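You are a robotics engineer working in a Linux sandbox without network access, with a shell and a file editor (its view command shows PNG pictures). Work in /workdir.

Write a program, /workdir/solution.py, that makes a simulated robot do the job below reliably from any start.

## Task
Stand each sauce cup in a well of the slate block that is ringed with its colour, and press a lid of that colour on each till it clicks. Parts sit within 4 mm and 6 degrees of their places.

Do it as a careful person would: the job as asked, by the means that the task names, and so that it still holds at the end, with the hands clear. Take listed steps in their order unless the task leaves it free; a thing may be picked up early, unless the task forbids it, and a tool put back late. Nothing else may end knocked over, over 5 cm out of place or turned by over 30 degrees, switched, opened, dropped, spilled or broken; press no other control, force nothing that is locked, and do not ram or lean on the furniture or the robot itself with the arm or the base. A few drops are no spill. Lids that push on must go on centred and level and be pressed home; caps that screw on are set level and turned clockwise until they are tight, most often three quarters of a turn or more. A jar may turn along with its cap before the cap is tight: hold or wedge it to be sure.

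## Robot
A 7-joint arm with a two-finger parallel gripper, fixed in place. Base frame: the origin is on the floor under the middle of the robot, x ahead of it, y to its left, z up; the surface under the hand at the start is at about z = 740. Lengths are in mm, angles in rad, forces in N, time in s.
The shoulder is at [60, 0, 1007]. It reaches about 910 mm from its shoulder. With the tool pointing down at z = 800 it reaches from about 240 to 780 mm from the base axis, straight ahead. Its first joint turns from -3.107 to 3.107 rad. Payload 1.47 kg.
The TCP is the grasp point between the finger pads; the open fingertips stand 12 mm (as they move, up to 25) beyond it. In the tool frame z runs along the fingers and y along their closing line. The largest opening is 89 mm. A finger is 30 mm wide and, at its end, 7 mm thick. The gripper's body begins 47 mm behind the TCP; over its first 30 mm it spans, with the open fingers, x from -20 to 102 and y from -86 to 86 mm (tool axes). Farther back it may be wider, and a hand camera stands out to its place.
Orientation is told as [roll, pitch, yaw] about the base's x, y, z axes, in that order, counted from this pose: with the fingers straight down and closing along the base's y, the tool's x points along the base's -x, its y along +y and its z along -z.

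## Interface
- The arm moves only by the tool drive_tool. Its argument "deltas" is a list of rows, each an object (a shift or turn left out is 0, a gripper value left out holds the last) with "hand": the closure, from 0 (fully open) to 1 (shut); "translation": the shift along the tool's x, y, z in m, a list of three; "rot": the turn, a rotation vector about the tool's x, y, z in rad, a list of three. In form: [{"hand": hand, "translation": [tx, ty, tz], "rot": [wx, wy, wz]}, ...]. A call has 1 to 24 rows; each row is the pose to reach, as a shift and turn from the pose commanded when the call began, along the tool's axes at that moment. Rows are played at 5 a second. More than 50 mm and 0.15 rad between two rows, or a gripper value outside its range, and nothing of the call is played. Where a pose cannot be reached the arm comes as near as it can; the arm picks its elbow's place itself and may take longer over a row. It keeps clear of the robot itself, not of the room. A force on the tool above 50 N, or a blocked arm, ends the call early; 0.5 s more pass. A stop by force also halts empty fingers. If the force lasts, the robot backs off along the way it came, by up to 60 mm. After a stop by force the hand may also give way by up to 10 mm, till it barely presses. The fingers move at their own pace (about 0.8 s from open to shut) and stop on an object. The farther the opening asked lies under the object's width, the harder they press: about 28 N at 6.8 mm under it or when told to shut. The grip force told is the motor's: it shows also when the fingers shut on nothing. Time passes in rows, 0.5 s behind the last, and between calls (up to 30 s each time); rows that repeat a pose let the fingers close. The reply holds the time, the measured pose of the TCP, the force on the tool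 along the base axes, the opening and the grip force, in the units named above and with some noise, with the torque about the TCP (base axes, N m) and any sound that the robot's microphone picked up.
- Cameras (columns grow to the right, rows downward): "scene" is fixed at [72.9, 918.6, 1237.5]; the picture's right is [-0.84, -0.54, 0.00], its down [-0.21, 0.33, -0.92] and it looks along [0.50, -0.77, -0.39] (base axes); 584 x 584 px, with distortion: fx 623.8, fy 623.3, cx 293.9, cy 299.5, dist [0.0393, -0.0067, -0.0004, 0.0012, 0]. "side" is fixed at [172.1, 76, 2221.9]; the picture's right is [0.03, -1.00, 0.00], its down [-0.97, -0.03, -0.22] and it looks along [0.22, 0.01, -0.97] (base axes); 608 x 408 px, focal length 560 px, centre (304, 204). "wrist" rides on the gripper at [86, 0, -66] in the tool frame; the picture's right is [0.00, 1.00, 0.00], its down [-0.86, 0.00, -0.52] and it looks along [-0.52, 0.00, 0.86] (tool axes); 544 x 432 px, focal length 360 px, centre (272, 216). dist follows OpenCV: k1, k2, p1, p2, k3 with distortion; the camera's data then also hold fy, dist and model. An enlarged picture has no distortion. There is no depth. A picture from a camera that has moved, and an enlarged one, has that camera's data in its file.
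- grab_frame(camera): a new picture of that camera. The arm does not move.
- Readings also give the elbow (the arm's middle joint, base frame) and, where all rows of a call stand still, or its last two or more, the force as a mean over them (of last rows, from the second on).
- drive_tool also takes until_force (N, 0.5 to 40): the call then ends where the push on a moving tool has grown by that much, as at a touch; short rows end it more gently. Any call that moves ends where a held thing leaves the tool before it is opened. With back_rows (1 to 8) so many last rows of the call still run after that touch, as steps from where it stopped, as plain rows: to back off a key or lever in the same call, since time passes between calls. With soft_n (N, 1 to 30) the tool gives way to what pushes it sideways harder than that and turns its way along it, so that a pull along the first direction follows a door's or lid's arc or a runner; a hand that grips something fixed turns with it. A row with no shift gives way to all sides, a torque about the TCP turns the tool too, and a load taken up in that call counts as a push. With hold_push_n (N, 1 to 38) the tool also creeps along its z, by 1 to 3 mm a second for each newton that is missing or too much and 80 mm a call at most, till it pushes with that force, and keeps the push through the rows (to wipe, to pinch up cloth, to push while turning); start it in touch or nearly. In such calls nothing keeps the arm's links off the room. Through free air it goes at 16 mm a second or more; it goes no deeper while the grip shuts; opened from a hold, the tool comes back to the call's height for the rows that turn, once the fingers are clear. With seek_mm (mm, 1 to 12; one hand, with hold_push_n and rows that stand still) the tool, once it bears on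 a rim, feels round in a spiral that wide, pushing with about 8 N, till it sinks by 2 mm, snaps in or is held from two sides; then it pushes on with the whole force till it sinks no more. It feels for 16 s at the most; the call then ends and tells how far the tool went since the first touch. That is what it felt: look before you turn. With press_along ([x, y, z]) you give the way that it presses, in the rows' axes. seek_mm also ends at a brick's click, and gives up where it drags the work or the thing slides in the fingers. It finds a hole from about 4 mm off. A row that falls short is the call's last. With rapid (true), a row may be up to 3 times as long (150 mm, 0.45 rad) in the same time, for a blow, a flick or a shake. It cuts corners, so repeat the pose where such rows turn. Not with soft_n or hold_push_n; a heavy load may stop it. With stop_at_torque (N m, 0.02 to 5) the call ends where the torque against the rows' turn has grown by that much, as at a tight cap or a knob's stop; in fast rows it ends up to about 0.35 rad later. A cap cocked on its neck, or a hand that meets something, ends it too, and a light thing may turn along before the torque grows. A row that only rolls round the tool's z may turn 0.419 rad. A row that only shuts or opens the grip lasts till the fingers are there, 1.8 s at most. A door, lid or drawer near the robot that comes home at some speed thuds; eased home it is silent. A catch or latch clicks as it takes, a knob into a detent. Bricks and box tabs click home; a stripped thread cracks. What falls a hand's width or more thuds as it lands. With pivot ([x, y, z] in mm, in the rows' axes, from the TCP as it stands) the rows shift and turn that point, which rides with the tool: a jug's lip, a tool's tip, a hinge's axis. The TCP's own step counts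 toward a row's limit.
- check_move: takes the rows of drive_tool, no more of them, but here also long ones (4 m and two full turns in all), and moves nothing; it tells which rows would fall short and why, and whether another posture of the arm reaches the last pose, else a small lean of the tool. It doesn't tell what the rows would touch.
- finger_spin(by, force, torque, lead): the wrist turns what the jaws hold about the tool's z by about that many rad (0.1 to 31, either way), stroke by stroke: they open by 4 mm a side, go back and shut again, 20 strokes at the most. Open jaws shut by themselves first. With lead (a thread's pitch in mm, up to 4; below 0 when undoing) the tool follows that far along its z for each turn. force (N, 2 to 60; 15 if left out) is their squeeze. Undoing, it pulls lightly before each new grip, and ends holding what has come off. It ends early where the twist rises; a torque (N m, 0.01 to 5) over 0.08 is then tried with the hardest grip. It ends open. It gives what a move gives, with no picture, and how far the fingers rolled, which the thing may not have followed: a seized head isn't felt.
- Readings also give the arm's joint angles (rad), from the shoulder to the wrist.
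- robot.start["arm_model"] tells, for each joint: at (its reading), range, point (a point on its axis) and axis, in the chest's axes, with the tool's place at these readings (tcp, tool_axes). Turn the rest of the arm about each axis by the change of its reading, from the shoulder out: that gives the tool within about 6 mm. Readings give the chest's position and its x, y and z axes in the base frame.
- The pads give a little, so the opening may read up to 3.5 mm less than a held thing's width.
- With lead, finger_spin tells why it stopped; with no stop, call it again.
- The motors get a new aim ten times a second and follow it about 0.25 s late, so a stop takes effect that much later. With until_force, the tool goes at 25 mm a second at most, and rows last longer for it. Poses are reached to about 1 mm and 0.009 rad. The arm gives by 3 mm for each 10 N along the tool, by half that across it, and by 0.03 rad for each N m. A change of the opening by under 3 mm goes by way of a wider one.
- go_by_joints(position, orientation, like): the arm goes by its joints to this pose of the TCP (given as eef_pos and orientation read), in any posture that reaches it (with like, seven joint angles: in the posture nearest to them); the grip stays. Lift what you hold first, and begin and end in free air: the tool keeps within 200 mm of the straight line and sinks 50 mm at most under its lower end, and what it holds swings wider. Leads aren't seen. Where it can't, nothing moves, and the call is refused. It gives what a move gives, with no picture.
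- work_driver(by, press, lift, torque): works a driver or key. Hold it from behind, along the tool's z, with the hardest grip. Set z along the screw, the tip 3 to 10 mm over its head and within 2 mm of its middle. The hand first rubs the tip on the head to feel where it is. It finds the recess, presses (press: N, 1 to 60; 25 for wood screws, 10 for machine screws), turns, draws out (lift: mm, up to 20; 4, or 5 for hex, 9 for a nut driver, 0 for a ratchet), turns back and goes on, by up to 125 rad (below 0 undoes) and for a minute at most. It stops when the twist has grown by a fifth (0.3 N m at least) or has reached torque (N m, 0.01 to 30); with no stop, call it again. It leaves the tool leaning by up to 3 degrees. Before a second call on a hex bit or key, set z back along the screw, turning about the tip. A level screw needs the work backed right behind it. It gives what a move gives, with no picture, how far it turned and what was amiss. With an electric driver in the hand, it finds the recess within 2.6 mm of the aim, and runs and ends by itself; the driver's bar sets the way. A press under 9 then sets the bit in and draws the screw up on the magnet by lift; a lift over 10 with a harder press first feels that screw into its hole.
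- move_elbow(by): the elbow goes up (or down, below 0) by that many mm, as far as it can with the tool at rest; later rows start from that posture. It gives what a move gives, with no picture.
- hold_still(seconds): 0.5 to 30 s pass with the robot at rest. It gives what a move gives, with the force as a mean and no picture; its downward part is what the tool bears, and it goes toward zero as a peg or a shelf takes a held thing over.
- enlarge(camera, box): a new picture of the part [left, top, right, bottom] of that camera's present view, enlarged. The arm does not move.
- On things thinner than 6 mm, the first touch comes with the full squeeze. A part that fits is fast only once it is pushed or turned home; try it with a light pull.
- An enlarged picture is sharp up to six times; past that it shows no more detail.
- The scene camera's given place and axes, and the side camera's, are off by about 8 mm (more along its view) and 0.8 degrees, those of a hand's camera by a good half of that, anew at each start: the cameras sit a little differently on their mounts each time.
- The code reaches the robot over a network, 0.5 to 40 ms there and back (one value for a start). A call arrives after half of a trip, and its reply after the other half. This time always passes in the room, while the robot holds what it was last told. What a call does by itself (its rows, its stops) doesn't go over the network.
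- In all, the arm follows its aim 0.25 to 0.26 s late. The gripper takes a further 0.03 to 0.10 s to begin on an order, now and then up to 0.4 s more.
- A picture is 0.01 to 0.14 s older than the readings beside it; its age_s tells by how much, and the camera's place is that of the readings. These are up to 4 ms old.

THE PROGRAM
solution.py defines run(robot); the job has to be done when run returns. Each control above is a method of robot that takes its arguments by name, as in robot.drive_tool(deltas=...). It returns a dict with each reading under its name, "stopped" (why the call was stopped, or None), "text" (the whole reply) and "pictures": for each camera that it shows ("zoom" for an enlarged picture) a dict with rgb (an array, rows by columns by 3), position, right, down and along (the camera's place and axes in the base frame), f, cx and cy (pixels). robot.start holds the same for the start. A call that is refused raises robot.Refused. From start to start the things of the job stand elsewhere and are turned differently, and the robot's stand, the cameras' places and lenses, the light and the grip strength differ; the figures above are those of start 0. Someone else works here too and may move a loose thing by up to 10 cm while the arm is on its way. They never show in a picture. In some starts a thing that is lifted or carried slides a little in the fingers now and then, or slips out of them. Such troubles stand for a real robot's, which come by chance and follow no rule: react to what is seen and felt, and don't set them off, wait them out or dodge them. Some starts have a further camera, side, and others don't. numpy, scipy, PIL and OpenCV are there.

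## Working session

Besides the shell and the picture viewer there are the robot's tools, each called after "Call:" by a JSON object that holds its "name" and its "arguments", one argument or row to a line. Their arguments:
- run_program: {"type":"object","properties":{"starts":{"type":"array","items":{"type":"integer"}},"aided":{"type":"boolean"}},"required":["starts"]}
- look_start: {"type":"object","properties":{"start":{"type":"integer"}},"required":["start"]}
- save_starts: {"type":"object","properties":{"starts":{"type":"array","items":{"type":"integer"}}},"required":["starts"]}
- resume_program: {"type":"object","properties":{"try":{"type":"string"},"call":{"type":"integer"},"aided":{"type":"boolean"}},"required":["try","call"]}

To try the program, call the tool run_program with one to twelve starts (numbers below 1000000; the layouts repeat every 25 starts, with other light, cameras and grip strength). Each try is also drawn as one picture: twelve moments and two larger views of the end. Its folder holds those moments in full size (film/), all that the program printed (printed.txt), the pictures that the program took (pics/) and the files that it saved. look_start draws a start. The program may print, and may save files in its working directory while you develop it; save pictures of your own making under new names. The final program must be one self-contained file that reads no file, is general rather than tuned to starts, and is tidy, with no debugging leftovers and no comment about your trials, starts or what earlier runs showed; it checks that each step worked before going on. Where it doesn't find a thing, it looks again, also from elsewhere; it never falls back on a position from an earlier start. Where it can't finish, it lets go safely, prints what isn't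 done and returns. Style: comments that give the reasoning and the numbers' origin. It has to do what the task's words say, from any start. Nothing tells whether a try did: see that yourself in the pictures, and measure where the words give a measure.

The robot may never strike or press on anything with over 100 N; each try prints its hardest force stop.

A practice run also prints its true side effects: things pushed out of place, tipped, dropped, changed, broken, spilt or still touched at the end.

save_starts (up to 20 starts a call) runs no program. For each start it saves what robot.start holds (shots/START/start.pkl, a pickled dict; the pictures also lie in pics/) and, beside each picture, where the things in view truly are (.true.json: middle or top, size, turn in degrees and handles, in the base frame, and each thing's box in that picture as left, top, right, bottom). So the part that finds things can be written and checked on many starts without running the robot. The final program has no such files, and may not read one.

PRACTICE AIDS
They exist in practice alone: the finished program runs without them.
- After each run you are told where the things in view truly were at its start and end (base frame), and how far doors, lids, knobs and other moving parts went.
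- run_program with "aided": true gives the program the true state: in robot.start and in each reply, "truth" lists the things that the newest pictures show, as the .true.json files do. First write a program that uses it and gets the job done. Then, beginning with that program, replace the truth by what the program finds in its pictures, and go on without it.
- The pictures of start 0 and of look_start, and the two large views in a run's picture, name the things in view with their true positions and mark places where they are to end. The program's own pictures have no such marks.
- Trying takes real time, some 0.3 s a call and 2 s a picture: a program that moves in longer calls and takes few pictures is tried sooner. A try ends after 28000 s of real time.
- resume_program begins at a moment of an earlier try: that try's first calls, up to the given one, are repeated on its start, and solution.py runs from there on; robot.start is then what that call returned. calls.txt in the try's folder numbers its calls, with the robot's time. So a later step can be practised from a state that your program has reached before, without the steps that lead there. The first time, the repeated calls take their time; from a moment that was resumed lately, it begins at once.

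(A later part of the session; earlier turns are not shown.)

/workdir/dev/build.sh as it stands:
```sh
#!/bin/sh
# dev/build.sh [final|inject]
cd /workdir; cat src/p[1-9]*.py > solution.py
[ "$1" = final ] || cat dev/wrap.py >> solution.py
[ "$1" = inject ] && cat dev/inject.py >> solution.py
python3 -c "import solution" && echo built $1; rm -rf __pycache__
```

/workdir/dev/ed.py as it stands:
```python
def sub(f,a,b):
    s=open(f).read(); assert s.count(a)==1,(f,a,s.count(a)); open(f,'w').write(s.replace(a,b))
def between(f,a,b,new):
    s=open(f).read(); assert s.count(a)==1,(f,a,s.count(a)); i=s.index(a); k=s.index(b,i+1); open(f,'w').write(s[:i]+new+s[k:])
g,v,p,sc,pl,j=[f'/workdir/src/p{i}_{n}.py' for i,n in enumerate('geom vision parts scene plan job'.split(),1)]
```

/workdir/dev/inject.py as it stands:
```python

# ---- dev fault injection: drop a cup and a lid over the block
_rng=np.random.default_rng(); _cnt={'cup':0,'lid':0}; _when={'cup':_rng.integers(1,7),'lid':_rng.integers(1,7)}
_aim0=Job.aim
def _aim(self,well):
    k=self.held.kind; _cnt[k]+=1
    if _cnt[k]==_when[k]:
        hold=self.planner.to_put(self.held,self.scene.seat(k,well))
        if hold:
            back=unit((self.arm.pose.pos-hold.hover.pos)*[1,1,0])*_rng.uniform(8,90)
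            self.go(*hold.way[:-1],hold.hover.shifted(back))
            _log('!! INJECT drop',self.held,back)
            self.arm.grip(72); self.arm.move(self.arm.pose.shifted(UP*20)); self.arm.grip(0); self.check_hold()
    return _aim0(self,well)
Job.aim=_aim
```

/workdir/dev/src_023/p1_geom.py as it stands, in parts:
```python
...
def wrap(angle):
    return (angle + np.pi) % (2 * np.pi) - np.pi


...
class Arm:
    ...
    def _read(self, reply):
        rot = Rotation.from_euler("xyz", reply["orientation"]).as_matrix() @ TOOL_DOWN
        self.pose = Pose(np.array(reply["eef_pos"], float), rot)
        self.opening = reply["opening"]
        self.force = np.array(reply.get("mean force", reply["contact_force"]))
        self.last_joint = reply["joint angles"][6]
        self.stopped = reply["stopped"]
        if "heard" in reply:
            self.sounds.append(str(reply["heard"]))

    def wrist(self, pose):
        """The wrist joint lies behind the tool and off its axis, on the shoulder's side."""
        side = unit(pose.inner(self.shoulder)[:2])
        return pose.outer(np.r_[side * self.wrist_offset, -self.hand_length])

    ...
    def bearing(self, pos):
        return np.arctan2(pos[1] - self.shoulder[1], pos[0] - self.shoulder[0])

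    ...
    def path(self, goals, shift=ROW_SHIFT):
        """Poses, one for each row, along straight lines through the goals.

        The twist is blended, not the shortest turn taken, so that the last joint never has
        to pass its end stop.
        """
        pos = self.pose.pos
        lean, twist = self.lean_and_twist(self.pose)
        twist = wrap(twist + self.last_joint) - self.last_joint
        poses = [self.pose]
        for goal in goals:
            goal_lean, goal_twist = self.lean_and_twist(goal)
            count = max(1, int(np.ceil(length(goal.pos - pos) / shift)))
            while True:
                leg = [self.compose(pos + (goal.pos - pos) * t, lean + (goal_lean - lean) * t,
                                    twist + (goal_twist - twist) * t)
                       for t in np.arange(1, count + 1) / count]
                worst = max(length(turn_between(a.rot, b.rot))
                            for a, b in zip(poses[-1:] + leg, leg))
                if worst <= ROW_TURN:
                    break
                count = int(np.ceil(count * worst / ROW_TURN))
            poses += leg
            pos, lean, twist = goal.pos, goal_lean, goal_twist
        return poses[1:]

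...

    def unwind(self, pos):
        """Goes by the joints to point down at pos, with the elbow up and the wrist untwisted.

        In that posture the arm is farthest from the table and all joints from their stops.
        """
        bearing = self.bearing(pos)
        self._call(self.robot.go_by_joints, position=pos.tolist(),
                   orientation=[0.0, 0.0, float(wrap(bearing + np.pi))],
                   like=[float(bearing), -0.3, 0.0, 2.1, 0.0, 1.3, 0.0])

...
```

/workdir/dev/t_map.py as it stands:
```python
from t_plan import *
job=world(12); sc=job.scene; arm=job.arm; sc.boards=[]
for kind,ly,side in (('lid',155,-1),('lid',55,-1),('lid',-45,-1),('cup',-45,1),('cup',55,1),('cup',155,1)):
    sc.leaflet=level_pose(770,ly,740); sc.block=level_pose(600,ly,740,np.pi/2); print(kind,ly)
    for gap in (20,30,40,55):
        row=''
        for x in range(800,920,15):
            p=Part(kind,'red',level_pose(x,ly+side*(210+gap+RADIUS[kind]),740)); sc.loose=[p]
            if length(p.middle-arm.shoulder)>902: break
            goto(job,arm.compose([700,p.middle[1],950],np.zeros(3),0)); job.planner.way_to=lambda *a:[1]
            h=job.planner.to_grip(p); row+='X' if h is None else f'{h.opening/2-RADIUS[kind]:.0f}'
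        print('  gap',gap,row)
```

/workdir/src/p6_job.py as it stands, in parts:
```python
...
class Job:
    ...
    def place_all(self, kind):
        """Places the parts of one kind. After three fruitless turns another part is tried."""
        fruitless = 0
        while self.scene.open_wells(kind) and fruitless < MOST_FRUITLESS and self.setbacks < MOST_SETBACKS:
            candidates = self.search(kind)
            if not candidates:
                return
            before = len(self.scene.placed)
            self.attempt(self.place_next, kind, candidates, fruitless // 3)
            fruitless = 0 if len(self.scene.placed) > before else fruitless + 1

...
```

Call:
{"name": "run_program", "arguments": {
  "starts": [218,219,222,223,224,200,201,202],
  "aided": true
}}

```text
start 218: the program ran to its end; ended at 459 s after 445 calls; force stops 0; side effects: none; picture: runs/024_start218/film.png
truly, at the start (base frame, mm): slate sauce block middle [557.0, 17.0, 754.0], turned -91.0 degrees; tartar sauce cup middle [404.0, 312.0, 758.0], turned -155.0 degrees; hot sauce cup middle [492.0, 440.0, 758.0], turned -31.0 degrees; tartar sauce cup middle [646.0, 356.0, 766.0], turned 79.0 degrees; mustard sauce cup middle [817.0, 294.0, 758.0], turned 162.0 degrees; tartar sauce cup middle [692.0, 155.0, 762.0], turned -164.0 degrees; hot sauce cup middle [413.0, 190.0, 758.0], turned -35.0 degrees; cream cup lid middle [560.0, -184.0, 753.0], turned -58.0 degrees; red cup lid middle [517.0, -383.0, 749.0], turned 80.0 degrees; cream cup lid middle [381.0, -203.0, 745.0], turned 177.0 degrees; yellow cup lid middle [839.0, -318.0, 745.0], turned 151.0 degrees; cream cup lid middle [691.0, -172.0, 753.0], turned 124.0 degrees; red cup lid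 middle [621.0, -356.0, 753.0], turned -152.0 degrees; brown cup board middle [610.0, 270.0, 744.0], turned -90.0 degrees
truly, at the end (base frame, mm): slate sauce block middle [557.0, 17.0, 754.0], turned -91.0 degrees; tartar sauce cup middle [518.0, 19.0, 770.0], turned -155.0 degrees; hot sauce cup middle [599.0, 17.0, 770.0], turned -30.0 degrees; tartar sauce cup middle [601.0, 98.0, 770.0], turned 78.0 degrees; mustard sauce cup middle [517.0, 98.0, 770.0], turned 161.0 degrees; tartar sauce cup middle [597.0, -65.0, 770.0], turned -163.0 degrees; hot sauce cup middle [516.0, -66.0, 770.0], turned -35.0 degrees; cream cup lid middle [518.0, 19.0, 787.0], turned -59.0 degrees; red cup lid middle [516.0, -66.0, 787.0], turned 80.0 degrees; cream cup lid middle [597.0, -65.0, 787.0], turned 177.0 degrees; yellow cup lid middle [517.0, 98.0, 787.0], turned 151.0 degrees; cream cup lid middle [601.0, 98.0, 787.0], turned 123.0 degrees; red cup lid middle [599.0, 17.0, 787.0], turned -153.0 degrees; brown cup board middle [610.0, 270.0, 744.0], turned -90.0 degrees; sauce cup leaflet middle [867.0, -3.0, 873.0], turned -91.0 degrees; blue lid board middle [610.0, -260.0, 744.0], turned -90.0 degrees
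All cups stand in their wells, and all lids have clicked on.
calls 445 pics 82 t 458.7 cpu 19 elbow 1023.9

start 219: the program ran to its end; ended at 446 s after 415 calls; force stops 0; side effects: none; picture: runs/024_start219/film.png
truly, at the start (base frame, mm): slate sauce block middle [606.0, 15.0, 754.0], turned -91.0 degrees; tartar sauce cup middle [524.0, 427.0, 758.0], turned -173.0 degrees; hot sauce cup middle [367.0, 322.0, 758.0], turned 34.0 degrees; tartar sauce cup middle [419.0, -22.0, 758.0], turned -158.0 degrees; mustard sauce cup middle [459.0, 100.0, 758.0], turned 63.0 degrees; tartar sauce cup middle [727.0, 352.0, 766.0], turned -158.0 degrees; hot sauce cup middle [652.0, 214.0, 766.0], turned 78.0 degrees; cream cup lid middle [549.0, -280.0, 753.0], turned -124.0 degrees; red cup lid middle [435.0, -108.0, 745.0], turned -11.0 degrees; cream cup lid middle [827.0, -262.0, 745.0], turned -21.0 degrees; yellow cup lid middle [382.0, -271.0, 745.0], turned -79.0 degrees; cream cup lid middle [677.0, -196.0, 753.0], turned 88.0 degrees; red cup lid middle [589.0, -409.0, 745.0], turned -106.0 degrees; blue lid board middle [610.0, -260.0, 744.0], turned -90.0 degrees
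truly, at the end (base frame, mm): slate sauce block middle [606.0, 15.0, 754.0], turned -91.0 degrees; tartar sauce cup middle [566.0, 15.0, 770.0], turned -173.0 degrees; hot sauce cup middle [649.0, 16.0, 770.0], turned 35.0 degrees; tartar sauce cup middle [647.0, 98.0, 770.0], turned -154.0 degrees; mustard sauce cup middle [568.0, 97.0, 770.0], turned 63.0 degrees; tartar sauce cup middle [647.0, -67.0, 770.0], turned -159.0 degrees; hot sauce cup middle [564.0, -67.0, 770.0], turned 78.0 degrees; cream cup lid middle [566.0, 15.0, 787.0], turned -125.0 degrees; red cup lid middle [649.0, 16.0, 787.0], turned -11.0 degrees; cream cup lid middle [647.0, -67.0, 787.0], turned -20.0 degrees; yellow cup lid middle [568.0, 97.0, 787.0], turned -79.0 degrees; cream cup lid middle [647.0, 98.0, 787.0], turned 89.0 degrees; red cup lid middle [564.0, -67.0, 787.0], turned -106.0 degrees; sauce cup leaflet middle [858.0, 46.0, 873.0], turned -91.0 degrees; brown cup board middle [610.0, 270.0, 744.0], turned -90.0 degrees; blue lid board middle [610.0, -260.0, 744.0], turned -90.0 degrees
All cups stand in their wells, and all lids have clicked on.
calls 415 pics 82 t 446.2 cpu 21 elbow 1047.7

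start 222: the program ran to its end; ended at 459 s after 414 calls; force stops 0; side effects: none; picture: runs/024_start222/film.png
truly, at the start (base frame, mm): slate sauce block middle [604.0, -67.0, 754.0], turned -89.0 degrees; tartar sauce cup middle [806.0, 267.0, 758.0], turned -148.0 degrees; hot sauce cup middle [560.0, 159.0, 766.0], turned -58.0 degrees; tartar sauce cup middle [444.0, 65.0, 758.0], turned 165.0 degrees; mustard sauce cup middle [604.0, 337.0, 762.0], turned -19.0 degrees; tartar sauce cup middle [678.0, 141.0, 766.0], turned 54.0 degrees; hot sauce cup middle [512.0, 402.0, 758.0], turned 4.0 degrees; cream cup lid middle [801.0, -329.0, 745.0], turned 55.0 degrees; red cup lid middle [464.0, -117.0, 745.0], turned 70.0 degrees; cream cup lid middle [403.0, -264.0, 745.0], turned 111.0 degrees; yellow cup lid middle [494.0, -398.0, 753.0], turned 3.0 degrees; cream cup lid middle [464.0, -27.0, 745.0], turned 70.0 degrees; red cup lid middle [585.0, -445.0, 750.0], turned 42.0 degrees; blue lid board middle [596.0, -326.0, 744.0], turned -82.0 degrees
truly, at the end (base frame, mm): slate sauce block middle [604.0, -67.0, 754.0], turned -89.0 degrees; tartar sauce cup middle [645.0, 15.0, 770.0], turned -147.0 degrees; hot sauce cup middle [565.0, -151.0, 770.0], turned -57.0 degrees; tartar sauce cup middle [647.0, -149.0, 770.0], turned 164.0 degrees; mustard sauce cup middle [563.0, 16.0, 770.0], turned -19.0 degrees; tartar sauce cup middle [562.0, -68.0, 770.0], turned 55.0 degrees; hot sauce cup middle [646.0, -65.0, 770.0], turned 6.0 degrees; cream cup lid middle [645.0, 15.0, 787.0], turned 56.0 degrees; red cup lid middle [646.0, -65.0, 787.0], turned 70.0 degrees; cream cup lid middle [562.0, -68.0, 787.0], turned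 111.0 degrees; yellow cup lid middle [563.0, 16.0, 787.0], turned 3.0 degrees; cream cup lid middle [647.0, -149.0, 787.0], turned 70.0 degrees; red cup lid middle [565.0, -151.0, 787.0], turned 43.0 degrees; sauce cup leaflet middle [858.0, -28.0, 873.0], turned -91.0 degrees; blue lid board middle [596.0, -326.0, 744.0], turned -82.0 degrees; brown cup board middle [610.0, 220.0, 744.0], turned -90.0 degrees
All cups stand in their wells, and all lids have clicked on.
calls 414 pics 82 t 459.3 cpu 22 elbow 1053.3

start 223: the program ran to its end; ended at 477 s after 1240 calls; force stops 0; side effects: none; picture: runs/024_start223/film.png
truly, at the start (base frame, mm): slate sauce block middle [607.0, 13.0, 754.0], turned -95.0 degrees; tartar sauce cup middle [674.0, 295.0, 766.0], turned 173.0 degrees; hot sauce cup middle [449.0, 72.0, 758.0], turned -87.0 degrees; tartar sauce cup middle [613.0, 410.0, 758.0], turned 88.0 degrees; mustard sauce cup middle [684.0, 422.0, 758.0], turned -76.0 degrees; tartar sauce cup middle [839.0, 313.0, 758.0], turned -21.0 degrees; hot sauce cup middle [685.0, 202.0, 766.0], turned 63.0 degrees; cream cup lid middle [685.0, -344.0, 753.0], turned -90.0 degrees; red cup lid middle [607.0, -377.0, 750.0], turned -2.0 degrees; cream cup lid middle [401.0, -188.0, 745.0], turned -44.0 degrees; yellow cup lid middle [592.0, -185.0, 753.0], turned 44.0 degrees; cream cup lid middle [711.0, -212.0, 753.0], turned 50.0 degrees; red cup lid middle [566.0, -295.0, 753.0], turned 118.0 degrees; blue lid board middle [610.0, -260.0, 744.0], turned -90.0 degrees
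truly, at the end (base frame, mm): slate sauce block middle [607.0, 13.0, 754.0], turned -95.0 degrees; tartar sauce cup middle [641.0, -72.0, 770.0], turned 173.0 degrees; hot sauce cup middle [650.0, 10.0, 770.0], turned -88.0 degrees; tartar sauce cup middle [613.0, 410.0, 758.0], turned 88.0 degrees; mustard sauce cup middle [684.0, 422.0, 758.0], turned -76.0 degrees; tartar sauce cup middle [566.0, 17.0, 770.0], turned -20.0 degrees; hot sauce cup middle [559.0, -65.0, 770.0], turned 63.0 degrees; cream cup lid middle [685.0, -344.0, 753.0], turned -90.0 degrees; red cup lid middle [559.0, -65.0, 787.0], turned -5.0 degrees; cream cup lid middle [641.0, -72.0, 787.0], turned -43.0 degrees; yellow cup lid middle [592.0, -185.0, 753.0], turned 44.0 degrees; cream cup lid middle [566.0, 17.0, 787.0], turned 50.0 degrees; red cup lid middle [650.0, 10.0, 787.0], turned 118.0 degrees; sauce cup leaflet middle [867.0, 9.0, 873.0], turned -91.0 degrees; brown cup board middle [610.0, 270.0, 744.0], turned -90.0 degrees; blue lid board middle [610.0, -260.0, 744.0], turned -90.0 degrees
Setback: the fingers cannot get at the cream cup.
Setback: the fingers cannot get at the cream cup.
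Setback: the fingers cannot get at the cream cup.
Setback: the fingers cannot get at the yellow cup.
Setback: the fingers cannot get at the cream cup.
Setback: the fingers cannot get at the yellow cup.
Setback: the fingers cannot get at the cream cup.
Setback: the fingers cannot get at the cream cup.
Setback: the fingers cannot get at the cream cup.
Setback: the fingers cannot get at the cream cup.
Setback: the fingers cannot get at the cream cup.
Setback: the fingers cannot get at the cream cup.
Setback: the fingers cannot get at the yellow cup.
Setback: the fingers cannot get at the cream cup.
Setback: the fingers cannot get at the yellow cup.
Setback: the fingers cannot get at the yellow cup.
Not in place: a cream cup, a yellow cup, a cream lid, a yellow lid.
calls 1240 pics 96 t 477.4 cpu 38 elbow 974.5

start 224: the program ran to its end; ended at 492 s after 441 calls; force stops 0; side effects: none; picture: runs/024_start224/film.png
truly, at the start (base frame, mm): slate sauce block middle [608.0, -43.0, 754.0], turned -88.0 degrees; tartar sauce cup middle [751.0, 294.0, 762.0], turned 126.0 degrees; hot sauce cup middle [517.0, 309.0, 766.0], turned 70.0 degrees; tartar sauce cup middle [680.0, 172.0, 766.0], turned -174.0 degrees; mustard sauce cup middle [424.0, 102.0, 758.0], turned -113.0 degrees; tartar sauce cup middle [709.0, 409.0, 758.0], turned -41.0 degrees; hot sauce cup middle [596.0, 126.0, 766.0], turned -94.0 degrees; cream cup lid middle [427.0, -309.0, 745.0], turned 135.0 degrees; red cup lid middle [485.0, -422.0, 749.0], turned -111.0 degrees; cream cup lid middle [567.0, -431.0, 749.0], turned -100.0 degrees; yellow cup lid middle [426.0, -130.0, 745.0], turned -87.0 degrees; cream cup lid middle [740.0, -415.0, 749.0], turned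 -151.0 degrees; red cup lid middle [610.0, -356.0, 753.0], turned -90.0 degrees; brown cup board middle [610.0, 220.0, 744.0], turned -90.0 degrees
truly, at the end (base frame, mm): slate sauce block middle [609.0, -43.0, 754.0], turned -88.0 degrees; tartar sauce cup middle [566.0, -45.0, 770.0], turned 127.0 degrees; hot sauce cup middle [650.0, -43.0, 770.0], turned 71.0 degrees; tartar sauce cup middle [653.0, -123.0, 770.0], turned -174.0 degrees; mustard sauce cup middle [566.0, 39.0, 770.0], turned -98.0 degrees; tartar sauce cup middle [648.0, 40.0, 770.0], turned -40.0 degrees; hot sauce cup middle [571.0, -126.0, 770.0], turned -93.0 degrees; cream cup lid middle [648.0, 40.0, 787.0], turned 135.0 degrees; red cup lid middle [571.0, -126.0, 787.0], turned -111.0 degrees; cream cup lid middle [653.0, -123.0, 787.0], turned -100.0 degrees; yellow cup lid middle [566.0, 39.0, 787.0], turned -88.0 degrees; cream cup lid middle [566.0, -45.0, 787.0], turned -148.0 degrees; red cup lid middle [650.0, -43.0, 787.0], turned -90.0 degrees; sauce cup leaflet middle [854.0, 10.0, 873.0], turned -88.0 degrees; brown cup board middle [610.0, 220.0, 744.0], turned -90.0 degrees; blue lid board middle [610.0, -310.0, 744.0], turned -90.0 degrees
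Setback: the cream lid is no longer where it was.
All cups stand in their wells, and all lids have clicked on.
calls 441 pics 88 t 491.6 cpu 24 elbow 1075.8

start 200: the program ran to its end; ended at 492 s after 453 calls; force stops 0; side effects: none; picture: runs/024_start200/film.png
truly, at the start (base frame, mm): slate sauce block middle [523.0, 78.0, 754.0], turned 172.0 degrees; tartar sauce cup middle [715.0, 344.0, 766.0], turned -42.0 degrees; hot sauce cup middle [534.0, 480.0, 763.0], turned 153.0 degrees; tartar sauce cup middle [419.0, 376.0, 758.0], turned -35.0 degrees; mustard sauce cup middle [620.0, 485.0, 762.0], turned 96.0 degrees; tartar sauce cup middle [706.0, 483.0, 763.0], turned 56.0 degrees; hot sauce cup middle [494.0, 246.0, 758.0], turned -118.0 degrees; cream cup lid middle [577.0, -261.0, 753.0], turned -77.0 degrees; red cup lid middle [384.0, -158.0, 745.0], turned 58.0 degrees; cream cup lid middle [709.0, -15.0, 745.0], turned 176.0 degrees; yellow cup lid middle [500.0, -69.0, 751.0], turned 4.0 degrees; cream cup lid middle [627.0, -124.0, 753.0], turned 149.0 degrees; red cup lid middle [692.0, -334.0, 745.0], turned 7.0 degrees; blue lid board middle [610.0, -160.0, 744.0], turned -90.0 degrees
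truly, at the end (base frame, mm): slate sauce block middle [523.0, 78.0, 754.0], turned 172.0 degrees; tartar sauce cup middle [438.0, 48.0, 770.0], turned -42.0 degrees; hot sauce cup middle [517.0, 39.0, 770.0], turned 151.0 degrees; tartar sauce cup middle [600.0, 28.0, 770.0], turned -34.0 degrees; mustard sauce cup middle [610.0, 108.0, 770.0], turned 97.0 degrees; tartar sauce cup middle [529.0, 119.0, 770.0], turned 58.0 degrees; hot sauce cup middle [448.0, 128.0, 770.0], turned -112.0 degrees; cream cup lid middle [600.0, 28.0, 787.0], turned -73.0 degrees; red cup lid middle [448.0, 128.0, 787.0], turned 58.0 degrees; cream cup lid middle [438.0, 48.0, 787.0], turned 176.0 degrees; yellow cup lid middle [610.0, 108.0, 787.0], turned 4.0 degrees; cream cup lid middle [529.0, 119.0, 787.0], turned 149.0 degrees; red cup lid middle [517.0, 39.0, 787.0], turned 7.0 degrees; sauce cup leaflet middle [865.0, 105.0, 873.0], turned -91.0 degrees; brown cup board middle [616.0, 370.0, 744.0], turned -89.0 degrees; blue lid board middle [610.0, -160.0, 744.0], turned -90.0 degrees
Setback: the red cup is not in the fingers.
All cups stand in their wells, and all lids have clicked on.
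calls 453 pics 89 t 491.6 cpu 22 elbow 1074.0

start 201: the program ran to its end; ended at 518 s after 473 calls; force stops 0; side effects: none; picture: runs/024_start201/film.png
truly, at the start (base frame, mm): slate sauce block middle [592.0, -25.0, 754.0], turned -88.0 degrees; tartar sauce cup middle [712.0, 345.0, 758.0], turned -76.0 degrees; hot sauce cup middle [495.0, 318.0, 766.0], turned -35.0 degrees; tartar sauce cup middle [418.0, 75.0, 758.0], turned -112.0 degrees; mustard sauce cup middle [498.0, 234.0, 766.0], turned 55.0 degrees; tartar sauce cup middle [614.0, 355.0, 761.0], turned -35.0 degrees; hot sauce cup middle [675.0, 244.0, 766.0], turned -29.0 degrees; cream cup lid middle [698.0, -320.0, 753.0], turned 130.0 degrees; red cup lid middle [643.0, -415.0, 752.0], turned -157.0 degrees; cream cup lid middle [697.0, -227.0, 753.0], turned 120.0 degrees; yellow cup lid middle [569.0, -305.0, 753.0], turned 107.0 degrees; cream cup lid middle [420.0, -155.0, 745.0], turned 58.0 degrees; red cup lid middle [490.0, -425.0, 749.0], turned -27.0 degrees; brown cup board middle [610.0, 220.0, 744.0], turned -90.0 degrees
truly, at the end (base frame, mm): slate sauce block middle [592.0, -25.0, 754.0], turned -88.0 degrees; tartar sauce cup middle [551.0, -26.0, 770.0], turned -75.0 degrees; hot sauce cup middle [633.0, -25.0, 770.0], turned -35.0 degrees; tartar sauce cup middle [635.0, -106.0, 770.0], turned -112.0 degrees; mustard sauce cup middle [551.0, 57.0, 770.0], turned 56.0 degrees; tartar sauce cup middle [632.0, 59.0, 770.0], turned -76.0 degrees; hot sauce cup middle [555.0, -109.0, 770.0], turned -29.0 degrees; cream cup lid middle [551.0, -26.0, 787.0], turned 129.0 degrees; red cup lid middle [633.0, -25.0, 787.0], turned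 -163.0 degrees; cream cup lid middle [632.0, 59.0, 787.0], turned 119.0 degrees; yellow cup lid middle [551.0, 57.0, 787.0], turned 107.0 degrees; cream cup lid middle [635.0, -106.0, 787.0], turned 58.0 degrees; red cup lid middle [555.0, -109.0, 787.0], turned -74.0 degrees; sauce cup leaflet middle [857.0, -30.0, 873.0], turned -90.0 degrees; brown cup board middle [610.0, 220.0, 744.0], turned -90.0 degrees; blue lid board middle [614.0, -311.0, 744.0], turned -88.0 degrees
Setback: the red lid is not in the fingers.
All cups stand in their wells, and all lids have clicked on.
calls 473 pics 92 t 518.0 cpu 28 elbow 1025.6

start 202: the program ran to its end; ended at 473 s after 441 calls; force stops 0; side effects: none; picture: runs/024_start202/film.png
truly, at the start (base frame, mm): slate sauce block middle [605.0, 55.0, 754.0], turned -90.0 degrees; tartar sauce cup middle [561.0, 330.0, 766.0], turned 58.0 degrees; hot sauce cup middle [453.0, 126.0, 758.0], turned -72.0 degrees; tartar sauce cup middle [458.0, 23.0, 758.0], turned 83.0 degrees; mustard sauce cup middle [800.0, 444.0, 758.0], turned 124.0 degrees; tartar sauce cup middle [389.0, 221.0, 758.0], turned -176.0 degrees; hot sauce cup middle [588.0, 469.0, 758.0], turned -155.0 degrees; cream cup lid middle [407.0, -264.0, 745.0], turned 42.0 degrees; red cup lid middle [425.0, -162.0, 745.0], turned 83.0 degrees; cream cup lid middle [723.0, -251.0, 753.0], turned 83.0 degrees; yellow cup lid middle [469.0, -63.0, 745.0], turned 93.0 degrees; cream cup lid middle [628.0, -209.0, 753.0], turned -68.0 degrees; red cup lid middle [747.0, -374.0, 745.0], turned 158.0 degrees; brown cup board middle [616.0, 336.0, 744.0], turned -95.0 degrees
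truly, at the end (base frame, mm): slate sauce block middle [605.0, 55.0, 754.0], turned -90.0 degrees; tartar sauce cup middle [645.0, -25.0, 770.0], turned 54.0 degrees; hot sauce cup middle [647.0, 55.0, 770.0], turned -72.0 degrees; tartar sauce cup middle [647.0, 137.0, 770.0], turned 84.0 degrees; mustard sauce cup middle [566.0, 139.0, 770.0], turned 124.0 degrees; tartar sauce cup middle [563.0, 55.0, 770.0], turned -177.0 degrees; hot sauce cup middle [565.0, -27.0, 770.0], turned -155.0 degrees; cream cup lid middle [645.0, -25.0, 787.0], turned 42.0 degrees; red cup lid middle [647.0, 55.0, 787.0], turned 80.0 degrees; cream cup lid middle [563.0, 55.0, 787.0], turned 83.0 degrees; yellow cup lid middle [566.0, 139.0, 787.0], turned 93.0 degrees; cream cup lid middle [647.0, 137.0, 787.0], turned -67.0 degrees; red cup lid middle [565.0, -27.0, 787.0], turned 158.0 degrees; sauce cup leaflet middle [865.0, 55.0, 873.0], turned -90.0 degrees; brown cup board middle [616.0, 336.0, 744.0], turned -95.0 degrees; blue lid board middle [610.0, -210.0, 744.0], turned -90.0 degrees
All cups stand in their wells, and all lids have clicked on.
calls 441 pics 86 t 473.1 cpu 22 elbow 1022.0
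```

```bash
cd /workdir; f=runs/024_start223/log.txt; n=$(grep -n '!!' $f | head -1 | cut -d: -f1); head -$n $f | grep -v 'truth\|check:' | tail -8 | cut -c1-420; echo; grep 'check:' $f | cut -c1-300 | sed -n '1,4p;40,42p'; grep -c check: $f; grep 'check:' $f | sed 's/^\[[0-9]*\]//; s/[0-9.]\+/N/g' | cut -c1-200 | sort | uniq -c | sort -rn | head -5; grep -c check: runs/02[34]*/log.txt
```

```text
[165] feel [[558.7  14.5 796.9] lean39 tw0.19 sl356, 4.00, 1.20] -> True at [558.7  14.  804.8] F [ 0.1 -0.1  0.4] [] op 47.1 0.0s
[169]    fit [V35] 1 cream cup [566.2  16.3 770.4] T0.1 d [-0.1 -0.2 -0. ] 0.93
[169] measure_seated [[V35], cup, 3] -> True  0.0s
[169] stand_cup [3] -> None  0.4s
[177] take_stock [[V36, V37]] -> None red lid [ 607.4 -377.1  747.7] T5.3; cream cup [613.4 409.3 758.8] T0.6; yellow cup [684.3 421.5 759.1] T2.2; red lid [ 566.3 -295.5  750.4] T8.7; yellow lid [ 592.3 -185.2  750.9] T5.3; cream lid [ 400.8 -188.7  746.2] T2.1; cream lid [ 685.  -343.8  753.7] T0.9; cream lid [ 710.9 -212.1  753.4] T1.2 0.4s
[177] inspect [cream cup [613.3 409.1 758.6] T0.4] -> cream cup [613.4 409.3 758.8] T0.6  0.4s
[217] to_grip [cream cup [613.4 409.3 758.8] T0.6] -> None  0.6s
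[217] !! pick the fingers cannot get at the cream cup

[178]    check: would fall short: row 3, 4, 5, 6, 7 (row 3: joint 1 at its end (1 is at the shoulder); short by 6.0 mm and 0.07 rad; another posture of the arm reaches the last pose)
[179]    check: would fall short: row 4, 5, 6, 7, 8, 9 (row 4: joint 1 at its end (1 is at the shoulder); short by 7.0 mm and 0.087 rad; another posture of the arm reaches the last pose)
[180]    check: would fall short: row 8, 9, 10, 11 (row 8: joint 1 at its end (1 is at the shoulder); short by 38.0 mm and 0.035 rad; another posture of the arm reaches the last pose)
[181]    check: would fall short: row 11, 12, 13, 14, 15 (row 11: joint 1 at its end (1 is at the shoulder); short by 10.0 mm and 0.0 rad; another posture of the arm reaches the last pose)
[217]    check: would fall short: row 11, 12, 13, 14, 15 (row 11: joint 1 at its end (1 is at the shoulder); short by 23.0 mm and 0.0 rad; another posture of the arm reaches the last pose)
[226]    check: would fall short: row 3, 4, 5, 6, 7 (row 3: joint 1 at its end (1 is at the shoulder); short by 4.0 mm and 0.035 rad; another posture of the arm reaches the last pose)
[227]    check: would fall short: row 4, 5, 6, 7, 8, 9 (row 4: joint 1 at its end (1 is at the shoulder); short by 5.0 mm and 0.052 rad; another posture of the arm reaches the last pose)
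799
    347     check: would fall short: row N, N, N, N, N (row N: joint N at its end (N is at the shoulder); short by N mm and N rad; another posture of the arm reaches the last pose)
    108     check: would fall short: row N, N, N, N, N, N (row N: joint N at its end (N is at the shoulder); short by N mm and N rad; another posture of the arm reaches the last pose)
    102     check: would fall short: row N, N, N, N (row N: joint N at its end (N is at the shoulder); short by N mm and N rad; another posture of the arm reaches the last pose)
     91     check: would fall short: row N, N, N (row N: joint N at its end (N is at the shoulder); short by N mm and N rad; another posture of the arm reaches the last pose)
     70     check: would fall short: row N (row N: joint N at its end (N is at the shoulder); short by N mm and N rad; another posture of the arm reaches the last pose)
runs/023_start203/log.txt:0
runs/023_start204/log.txt:0
runs/023_start205/log.txt:0
runs/023_start207/log.txt:0
runs/023_start209/log.txt:0
runs/023_start210/log.txt:0
runs/023_start213/log.txt:0
runs/023_start214/log.txt:0
runs/023_start216/log.txt:0
runs/023_start217/log.txt:0
runs/023_start220/log.txt:0
runs/023_start221/log.txt:0
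runs/024_start200/log.txt:0
runs/024_start201/log.txt:4
runs/024_start202/log.txt:0
runs/024_start218/log.txt:30
runs/024_start219/log.txt:0
runs/024_start222/log.txt:0
runs/024_start223/log.txt:799
runs/024_start224/log.txt:0
```

```bash
cd /workdir; f=runs/024_start223/log.txt; grep -o '^\[[0-9]*\] [a-z_]* \| J \[.*\]\|unwind.*' $f | grep -B1 ' J \|unwind' | grep -v '^--' | paste - - | cut -c1-140 | head -40; grep unwind $f | cut -c1-200; for s in 218 201; do grep 'check:' runs/024_start$s/log.txt | head -2 | cut -c1-220; done; python3 - <<'E'
import re,glob,numpy as np
for f in sorted(glob.glob('/workdir/runs/02[34]*/log.txt')):
    J=np.array([[float(x) for x in m.split()] for m in re.findall(r' J \[([^\]]*)\]',open(f).read())])
    print(f[-16:-8],J.min(0),J.max(0))
E
```

```text
[1]  	[1] unwind 
[68] pick 	 J [ 1.6 -0.5 -1.4  2.4 -0.6  0.9  0.5]
[72] measure_held 	 J [ 2.4 -0.8 -2.1  1.6 -0.8  1.2  0.3]
[98] pick 	 J [ 2.9 -1.  -2.1  1.3 -0.8  1.3  0.4]
[102] measure_held 	 J [ 1.9 -0.7 -1.9  2.  -0.8  1.   0.1]
[128] pick 	 J [ 3.1 -1.4 -1.5  1.  -1.5  1.7  0.5]
[132] measure_held 	 J [ 2.1 -1.4 -1.5  1.6 -1.4  1.7  0.1]
[158] pick 	 J [ 3.  -1.6 -1.5  0.9 -2.1  1.1  0.7]
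[162] measure_held 	 J [ 1.6 -1.6 -1.5  2.5 -2.   1.1  0.8]
[697] pick 	 J [ 2.3 -1.4 -1.7  1.  -1.3  1.6  0.4]
[701] measure_held 	 J [ 2.  -1.3 -1.5  2.  -1.3  1.5  1.1]
[725] pick 	 J [ 1.1 -1.4 -1.4  2.4 -1.3  1.5  0.9]
[729] measure_held 	 J [ 2.1 -1.3 -1.6  1.6 -1.3  1.5  1.1]
[753] pick 	 J [ 1.7 -1.3 -1.6  1.6 -1.3  1.5  0.7]
[757] measure_held 	 J [ 2.2 -1.3 -1.6  1.6 -1.3  1.5  1.2]
[781] pick 	 J [ 1.9 -1.4 -1.7  1.  -1.2  1.6  0.8]
[785] measure_held 	 J [ 1.8 -1.2 -1.6  2.  -1.3  1.4  1.7]
[1] unwind [] -> None [-0.026, -0.267, -0.003, 2.107, -0.003, 1.3, 0.003] [ 460.   -12.8 1040. ] 0.0s
[408]    check: would fall short: row 6 (row 6: joint 6 at its end (1 is at the shoulder); short by 12.0 mm and 0.035 rad; another posture of the arm reaches the last pose)
[409]    check: would fall short: row 7, 8 (row 7: joint 6 at its end (1 is at the shoulder); short by 17.0 mm and 0.052 rad; another posture of the arm reaches the last pose)
[178]    check: would fall short: row 5, 6, 7, 8 (row 5: joint 1 at its end (1 is at the shoulder); short by 5.0 mm and 0.052 rad; another posture of the arm reaches the last pose)
[179]    check: would fall short: row 6, 7, 8, 9, 10 (row 6: joint 1 at its end (1 is at the shoulder); short by 7.0 mm and 0.07 rad; another posture of the arm reaches the last pose)
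start203 [-0.8 -0.1 -2.   0.8 -0.2  0.4 -1. ] [1.8 1.2 0.3 2.6 1.2 1.4 1. ]
start204 [-0.4 -0.2 -0.4  0.8 -0.3  0.3 -1. ] [0.7 1.1 0.5 2.7 0.6 1.3 0.8]
start205 [-0.5 -0.1 -0.7  0.7 -0.1  0.4 -2.5] [0.8 1.1 0.3 2.6 1.7 1.4 0.6]
start207 [-1.9 -0.5 -0.1  0.9 -0.7  0.2 -1. ] [0.7 1.  2.1 2.8 0.7 1.5 1.2]
start209 [-0.2 -0.1 -1.7  0.9 -1.1  0.1 -2.2] [1.8 1.1 0.6 2.5 1.  1.2 0.7]
start210 [-0.6 -0.2 -1.1  0.8 -0.2 -0.1 -0.8] [1.1 1.2 0.6 2.6 0.3 1.4 1.2]
start213 [-0.  -0.1 -1.9  0.9 -0.2  0.4 -1.1] [ 2.   1.2 -0.2  2.6  0.9  1.5  0.4]
start214 [-0.2 -0.1 -1.1  0.9 -0.1 -0.1 -0.9] [ 1.1  1.1 -0.   2.6  0.8  1.2  0.7]
start216 [-0.4 -0.  -0.9  0.8 -0.2  0.2 -0.8] [1.  1.1 0.  2.5 0.8 1.4 0.8]
start217 [-0.7 -0.2 -0.4  1.  -0.3  0.3 -1.5] [0.6 1.  0.4 2.6 0.3 1.3 0.6]
start220 [-1.2 -0.5 -0.5  0.9 -0.2  0.6 -1.8] [0.5 1.1 0.9 2.9 1.5 1.3 0.7]
start221 [-0.6 -0.4 -0.4  0.9 -1.3 -0.4 -0.9] [0.5 1.  0.5 2.8 0.5 1.1 2.1]
start200 [-0.9 -0.3 -0.2  0.9 -0.4  0.3 -1.9] [0.8 1.  1.1 2.7 1.3 1.3 1.2]
start201 [-0.3 -1.4 -2.   0.8 -1.3  0.6 -1. ] [ 2.9  1.1 -0.7  2.5  0.8  1.6  0.8]
start202 [-0.2 -0.1 -1.6  0.8 -0.1  0.3 -1.1] [ 1.7  1.2 -0.3  2.5  0.9  1.4  0.1]
start218 [-0.2 -0.2 -1.2  0.9 -0.9 -0.4 -1. ] [ 1.3  1.2 -0.1  2.6  1.8  1.2  0.8]
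start219 [-0.2 -0.4 -1.8  0.9 -0.5  0.1 -1.2] [ 1.5  1.2 -0.6  2.6  1.   1.2  0.5]
start222 [-0.4 -0.1 -1.1  0.9 -0.1  0.1 -1.1] [ 1.1  1.1 -0.5  2.5  0.8  1.3  0.5]
start223 [ 1.1 -1.6 -2.1  0.9 -2.1  0.9  0.1] [ 3.1 -0.5 -1.4  2.5 -0.6  1.7  1.7]
start224 [-0.6 -0.2 -1.2  0.7 -0.1  0.  -1.1] [ 1.3  1.1 -0.1  2.6  0.7  1.4  0.8]
```

```bash
cd /workdir/dev; python3 - <<'E'
from ed import *
sub(g,'''        self.last_joint = reply["joint angles"][6]
''','''        self.joints = reply["joint angles"]
''')
sub(g,'''twist = wrap(twist + self.last_joint) - self.last_joint''','''twist = wrap(twist + self.joints[6]) - self.joints[6]''')
sub(g,'''    def unwind(self, pos):''','''    def is_wound(self):
        """As the elbow drifts aside, the first joint turns away from the tool, toward its stop."""
        return abs(self.joints[0] - self.bearing(self.wrist(self.pose))) > 0.8

    def unwind(self, pos):''')
sub(j,'''            before = len(self.scene.placed)
''','''            if fruitless or self.arm.is_wound():
                self.unwind()
            before = len(self.scene.placed)
''')
E
grep -n last_joint *.py ../src/*.py; sed -i 's/arm\.last_joint *= *\([^;]*\)/arm.joints=[0]*6+[\1]/' t_plan.py; ./build.sh; cat t_plan.py; python3 t_map.py
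```

```text
collect.py:206:        self.last_joint = reply["joint angles"][6]
collect.py:241:        twist = wrap(twist + self.last_joint) - self.last_joint
t_plan.py:35:    job.arm.pose=job.arm.compose([500,0,1000],np.zeros(3),0); job.arm.last_joint=0
t_plan.py:37:def goto(job,p): job.arm.pose=p; job.arm.last_joint=-job.arm.lean_and_twist(p)[1]
built
"""offline grip planning on all layouts"""
from lib import *
import json
def truth(s):
    th={}
    for n in (s,s+100):
      for f in glob.glob(f'/workdir/shots/{n}/pics/*.true.json'):
        for t in json.load(open(f))['things']:
            if not any(k[0]==t['name'] and np.linalg.norm(np.subtract(k[1],t['centre']))<15 for k in th): th[(t['name'],tuple(t['centre']))]=t
    T=list(th.values())
    for t in json.load(open('/workdir/dev/fixed.json')).get(str(s),[]):
        if all(u['name']!=t['name'] for u in T): T.append(t)
    if all('leaf' not in t['name'] for t in T):
        b=[t for t in T if 'block' in t['name']][0]['centre']; T.append(dict(name='leaflet',centre=[b[0]+255,b[1],873],yaw=-90,tilt=0))
    return T
COL={'tartar':'cream','hot':'red','mustard':'yellow'}
def world(s):
    class R: start=pickle.load(open(f'/workdir/shots/{s}/start.pkl','rb'))
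    job=Job(R); job.arm.can_reach=lambda g:True; sc=job.scene; T=truth(s)
    for t in T:
        c=np.array(t['centre']); y=np.radians(t['yaw'])
        if 'block' in t['name']: sc.block=level_pose(*c[:2],740,y)
        elif 'board' in t['name']: sc.boards.append(level_pose(*c[:2],740,y+np.pi/2))
        elif 'leaflet' in t['name']: sc.leaflet=level_pose(*c[:2],740,y+np.pi/2).then(level_pose(-94.5))
    for t in T:
        w=t['name'].split(); c=np.array(t['centre'],float)
        if w[-1] in('cup','lid'):
            ax=UP
            if t['tilt']>3 and sc.boards:
                b=min((slab(b,BOARD_SIZE) for b in sc.boards),key=lambda b:b.distance([c])[0]); q=np.array([*c[:2],500.])
                gr=unit([b.distance([q+e])[0]-b.distance([q-e])[0] for e in np.eye(3)[:2]]+[0]); a=np.radians(t['tilt']); ax=UP*np.cos(a)+gr*np.sin(a)
            sc.loose.append(part_at(w[-1],COL.get(w[0],w[0]),c,HEIGHT[w[-1]]/2,ax))
    sc.rings=['red']*6
    sc.tabletop=np.float32([[300,-700],[1000,-700],[1000,700],[300,700]])
    job.arm.pose=job.arm.compose([500,0,1000],np.zeros(3),0); job.arm.joints=[0]*6+[0]
    return job
def goto(job,p): job.arm.pose=p; job.arm.joints=[0]*6+[-job.arm.lean_and_twist(p)[1]]
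if __name__=='__main__':
  for s in map(int,sys.argv[1:] or range(25)):
    job=world(s); arm=job.arm; out=[]
    for p in list(job.scene.loose):
        w=job.planner.to_see(p.middle,215,hand_points(89))
        if w: goto(job,w[-1])
        t=time.time(); h=job.planner.to_grip(p); t=time.time()-t
        if h is None: out.append(f'NONE {p} {p.middle.round()} see={bool(w)}'); continue
        pitch=np.degrees(angle_between(h.pose.axis,-p.pose.axis)); gap=h.opening/2-RADIUS[p.kind]
        goto(job,h.hover); held=p._replace(pose=h.pose.inverse().then(p.pose)); L=job.scene.loose; job.scene.forget(p)
        job.scene.placed={('cup',w):level_pose(*WELLS[w][:2],12) for w in range(6)} if p.kind=='lid' else {}
        put=sum(job.planner.to_put(held,job.scene.seat(p.kind,w)) is not None for w in range(6)); job.scene.loose=L; job.scene.placed={}
        if pitch>20 or gap<8 or put<6 or not w: out.append(f'{p.kind}{p.middle[:2].round()} p{pitch:.0f} g{gap:.0f} sl{arm.slack(h.pose):.0f} leaf{arm.room(h.pose,hand_points(h.opening),job.scene._bounds(0,0)[1:3]):.0f} out{unit(h.hover.pos-h.pose.pos)[2]:.1f} put{put} {t:.1f}s')
    print(s,len(job.scene.loose),'; '.join(out))
lid 155
  gap 20 8555583X
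  gap 30 58588853
  gap 40 88888855
  gap 55 88888888
lid 55
  gap 20 55553XX
  gap 30 88558XX
  gap 40 8888883
  gap 55 888885
lid -45
  gap 20 33XXX
  gap 30 5853X
  gap 40 558XX
  gap 55 8885
cup -45
  gap 20 5333XXX
  gap 30 58855XX
  gap 40 888885X
  gap 55 8888555
cup 55
  gap 20 3XXXX
  gap 30 5533X
  gap 40 8588X
  gap 55 8885
cup 155
  gap 20 XX
  gap 30 5X
  gap 40 5
  gap 55 8
```

```bash
cd /workdir/dev; ./build.sh inject
```

```text
built inject
```

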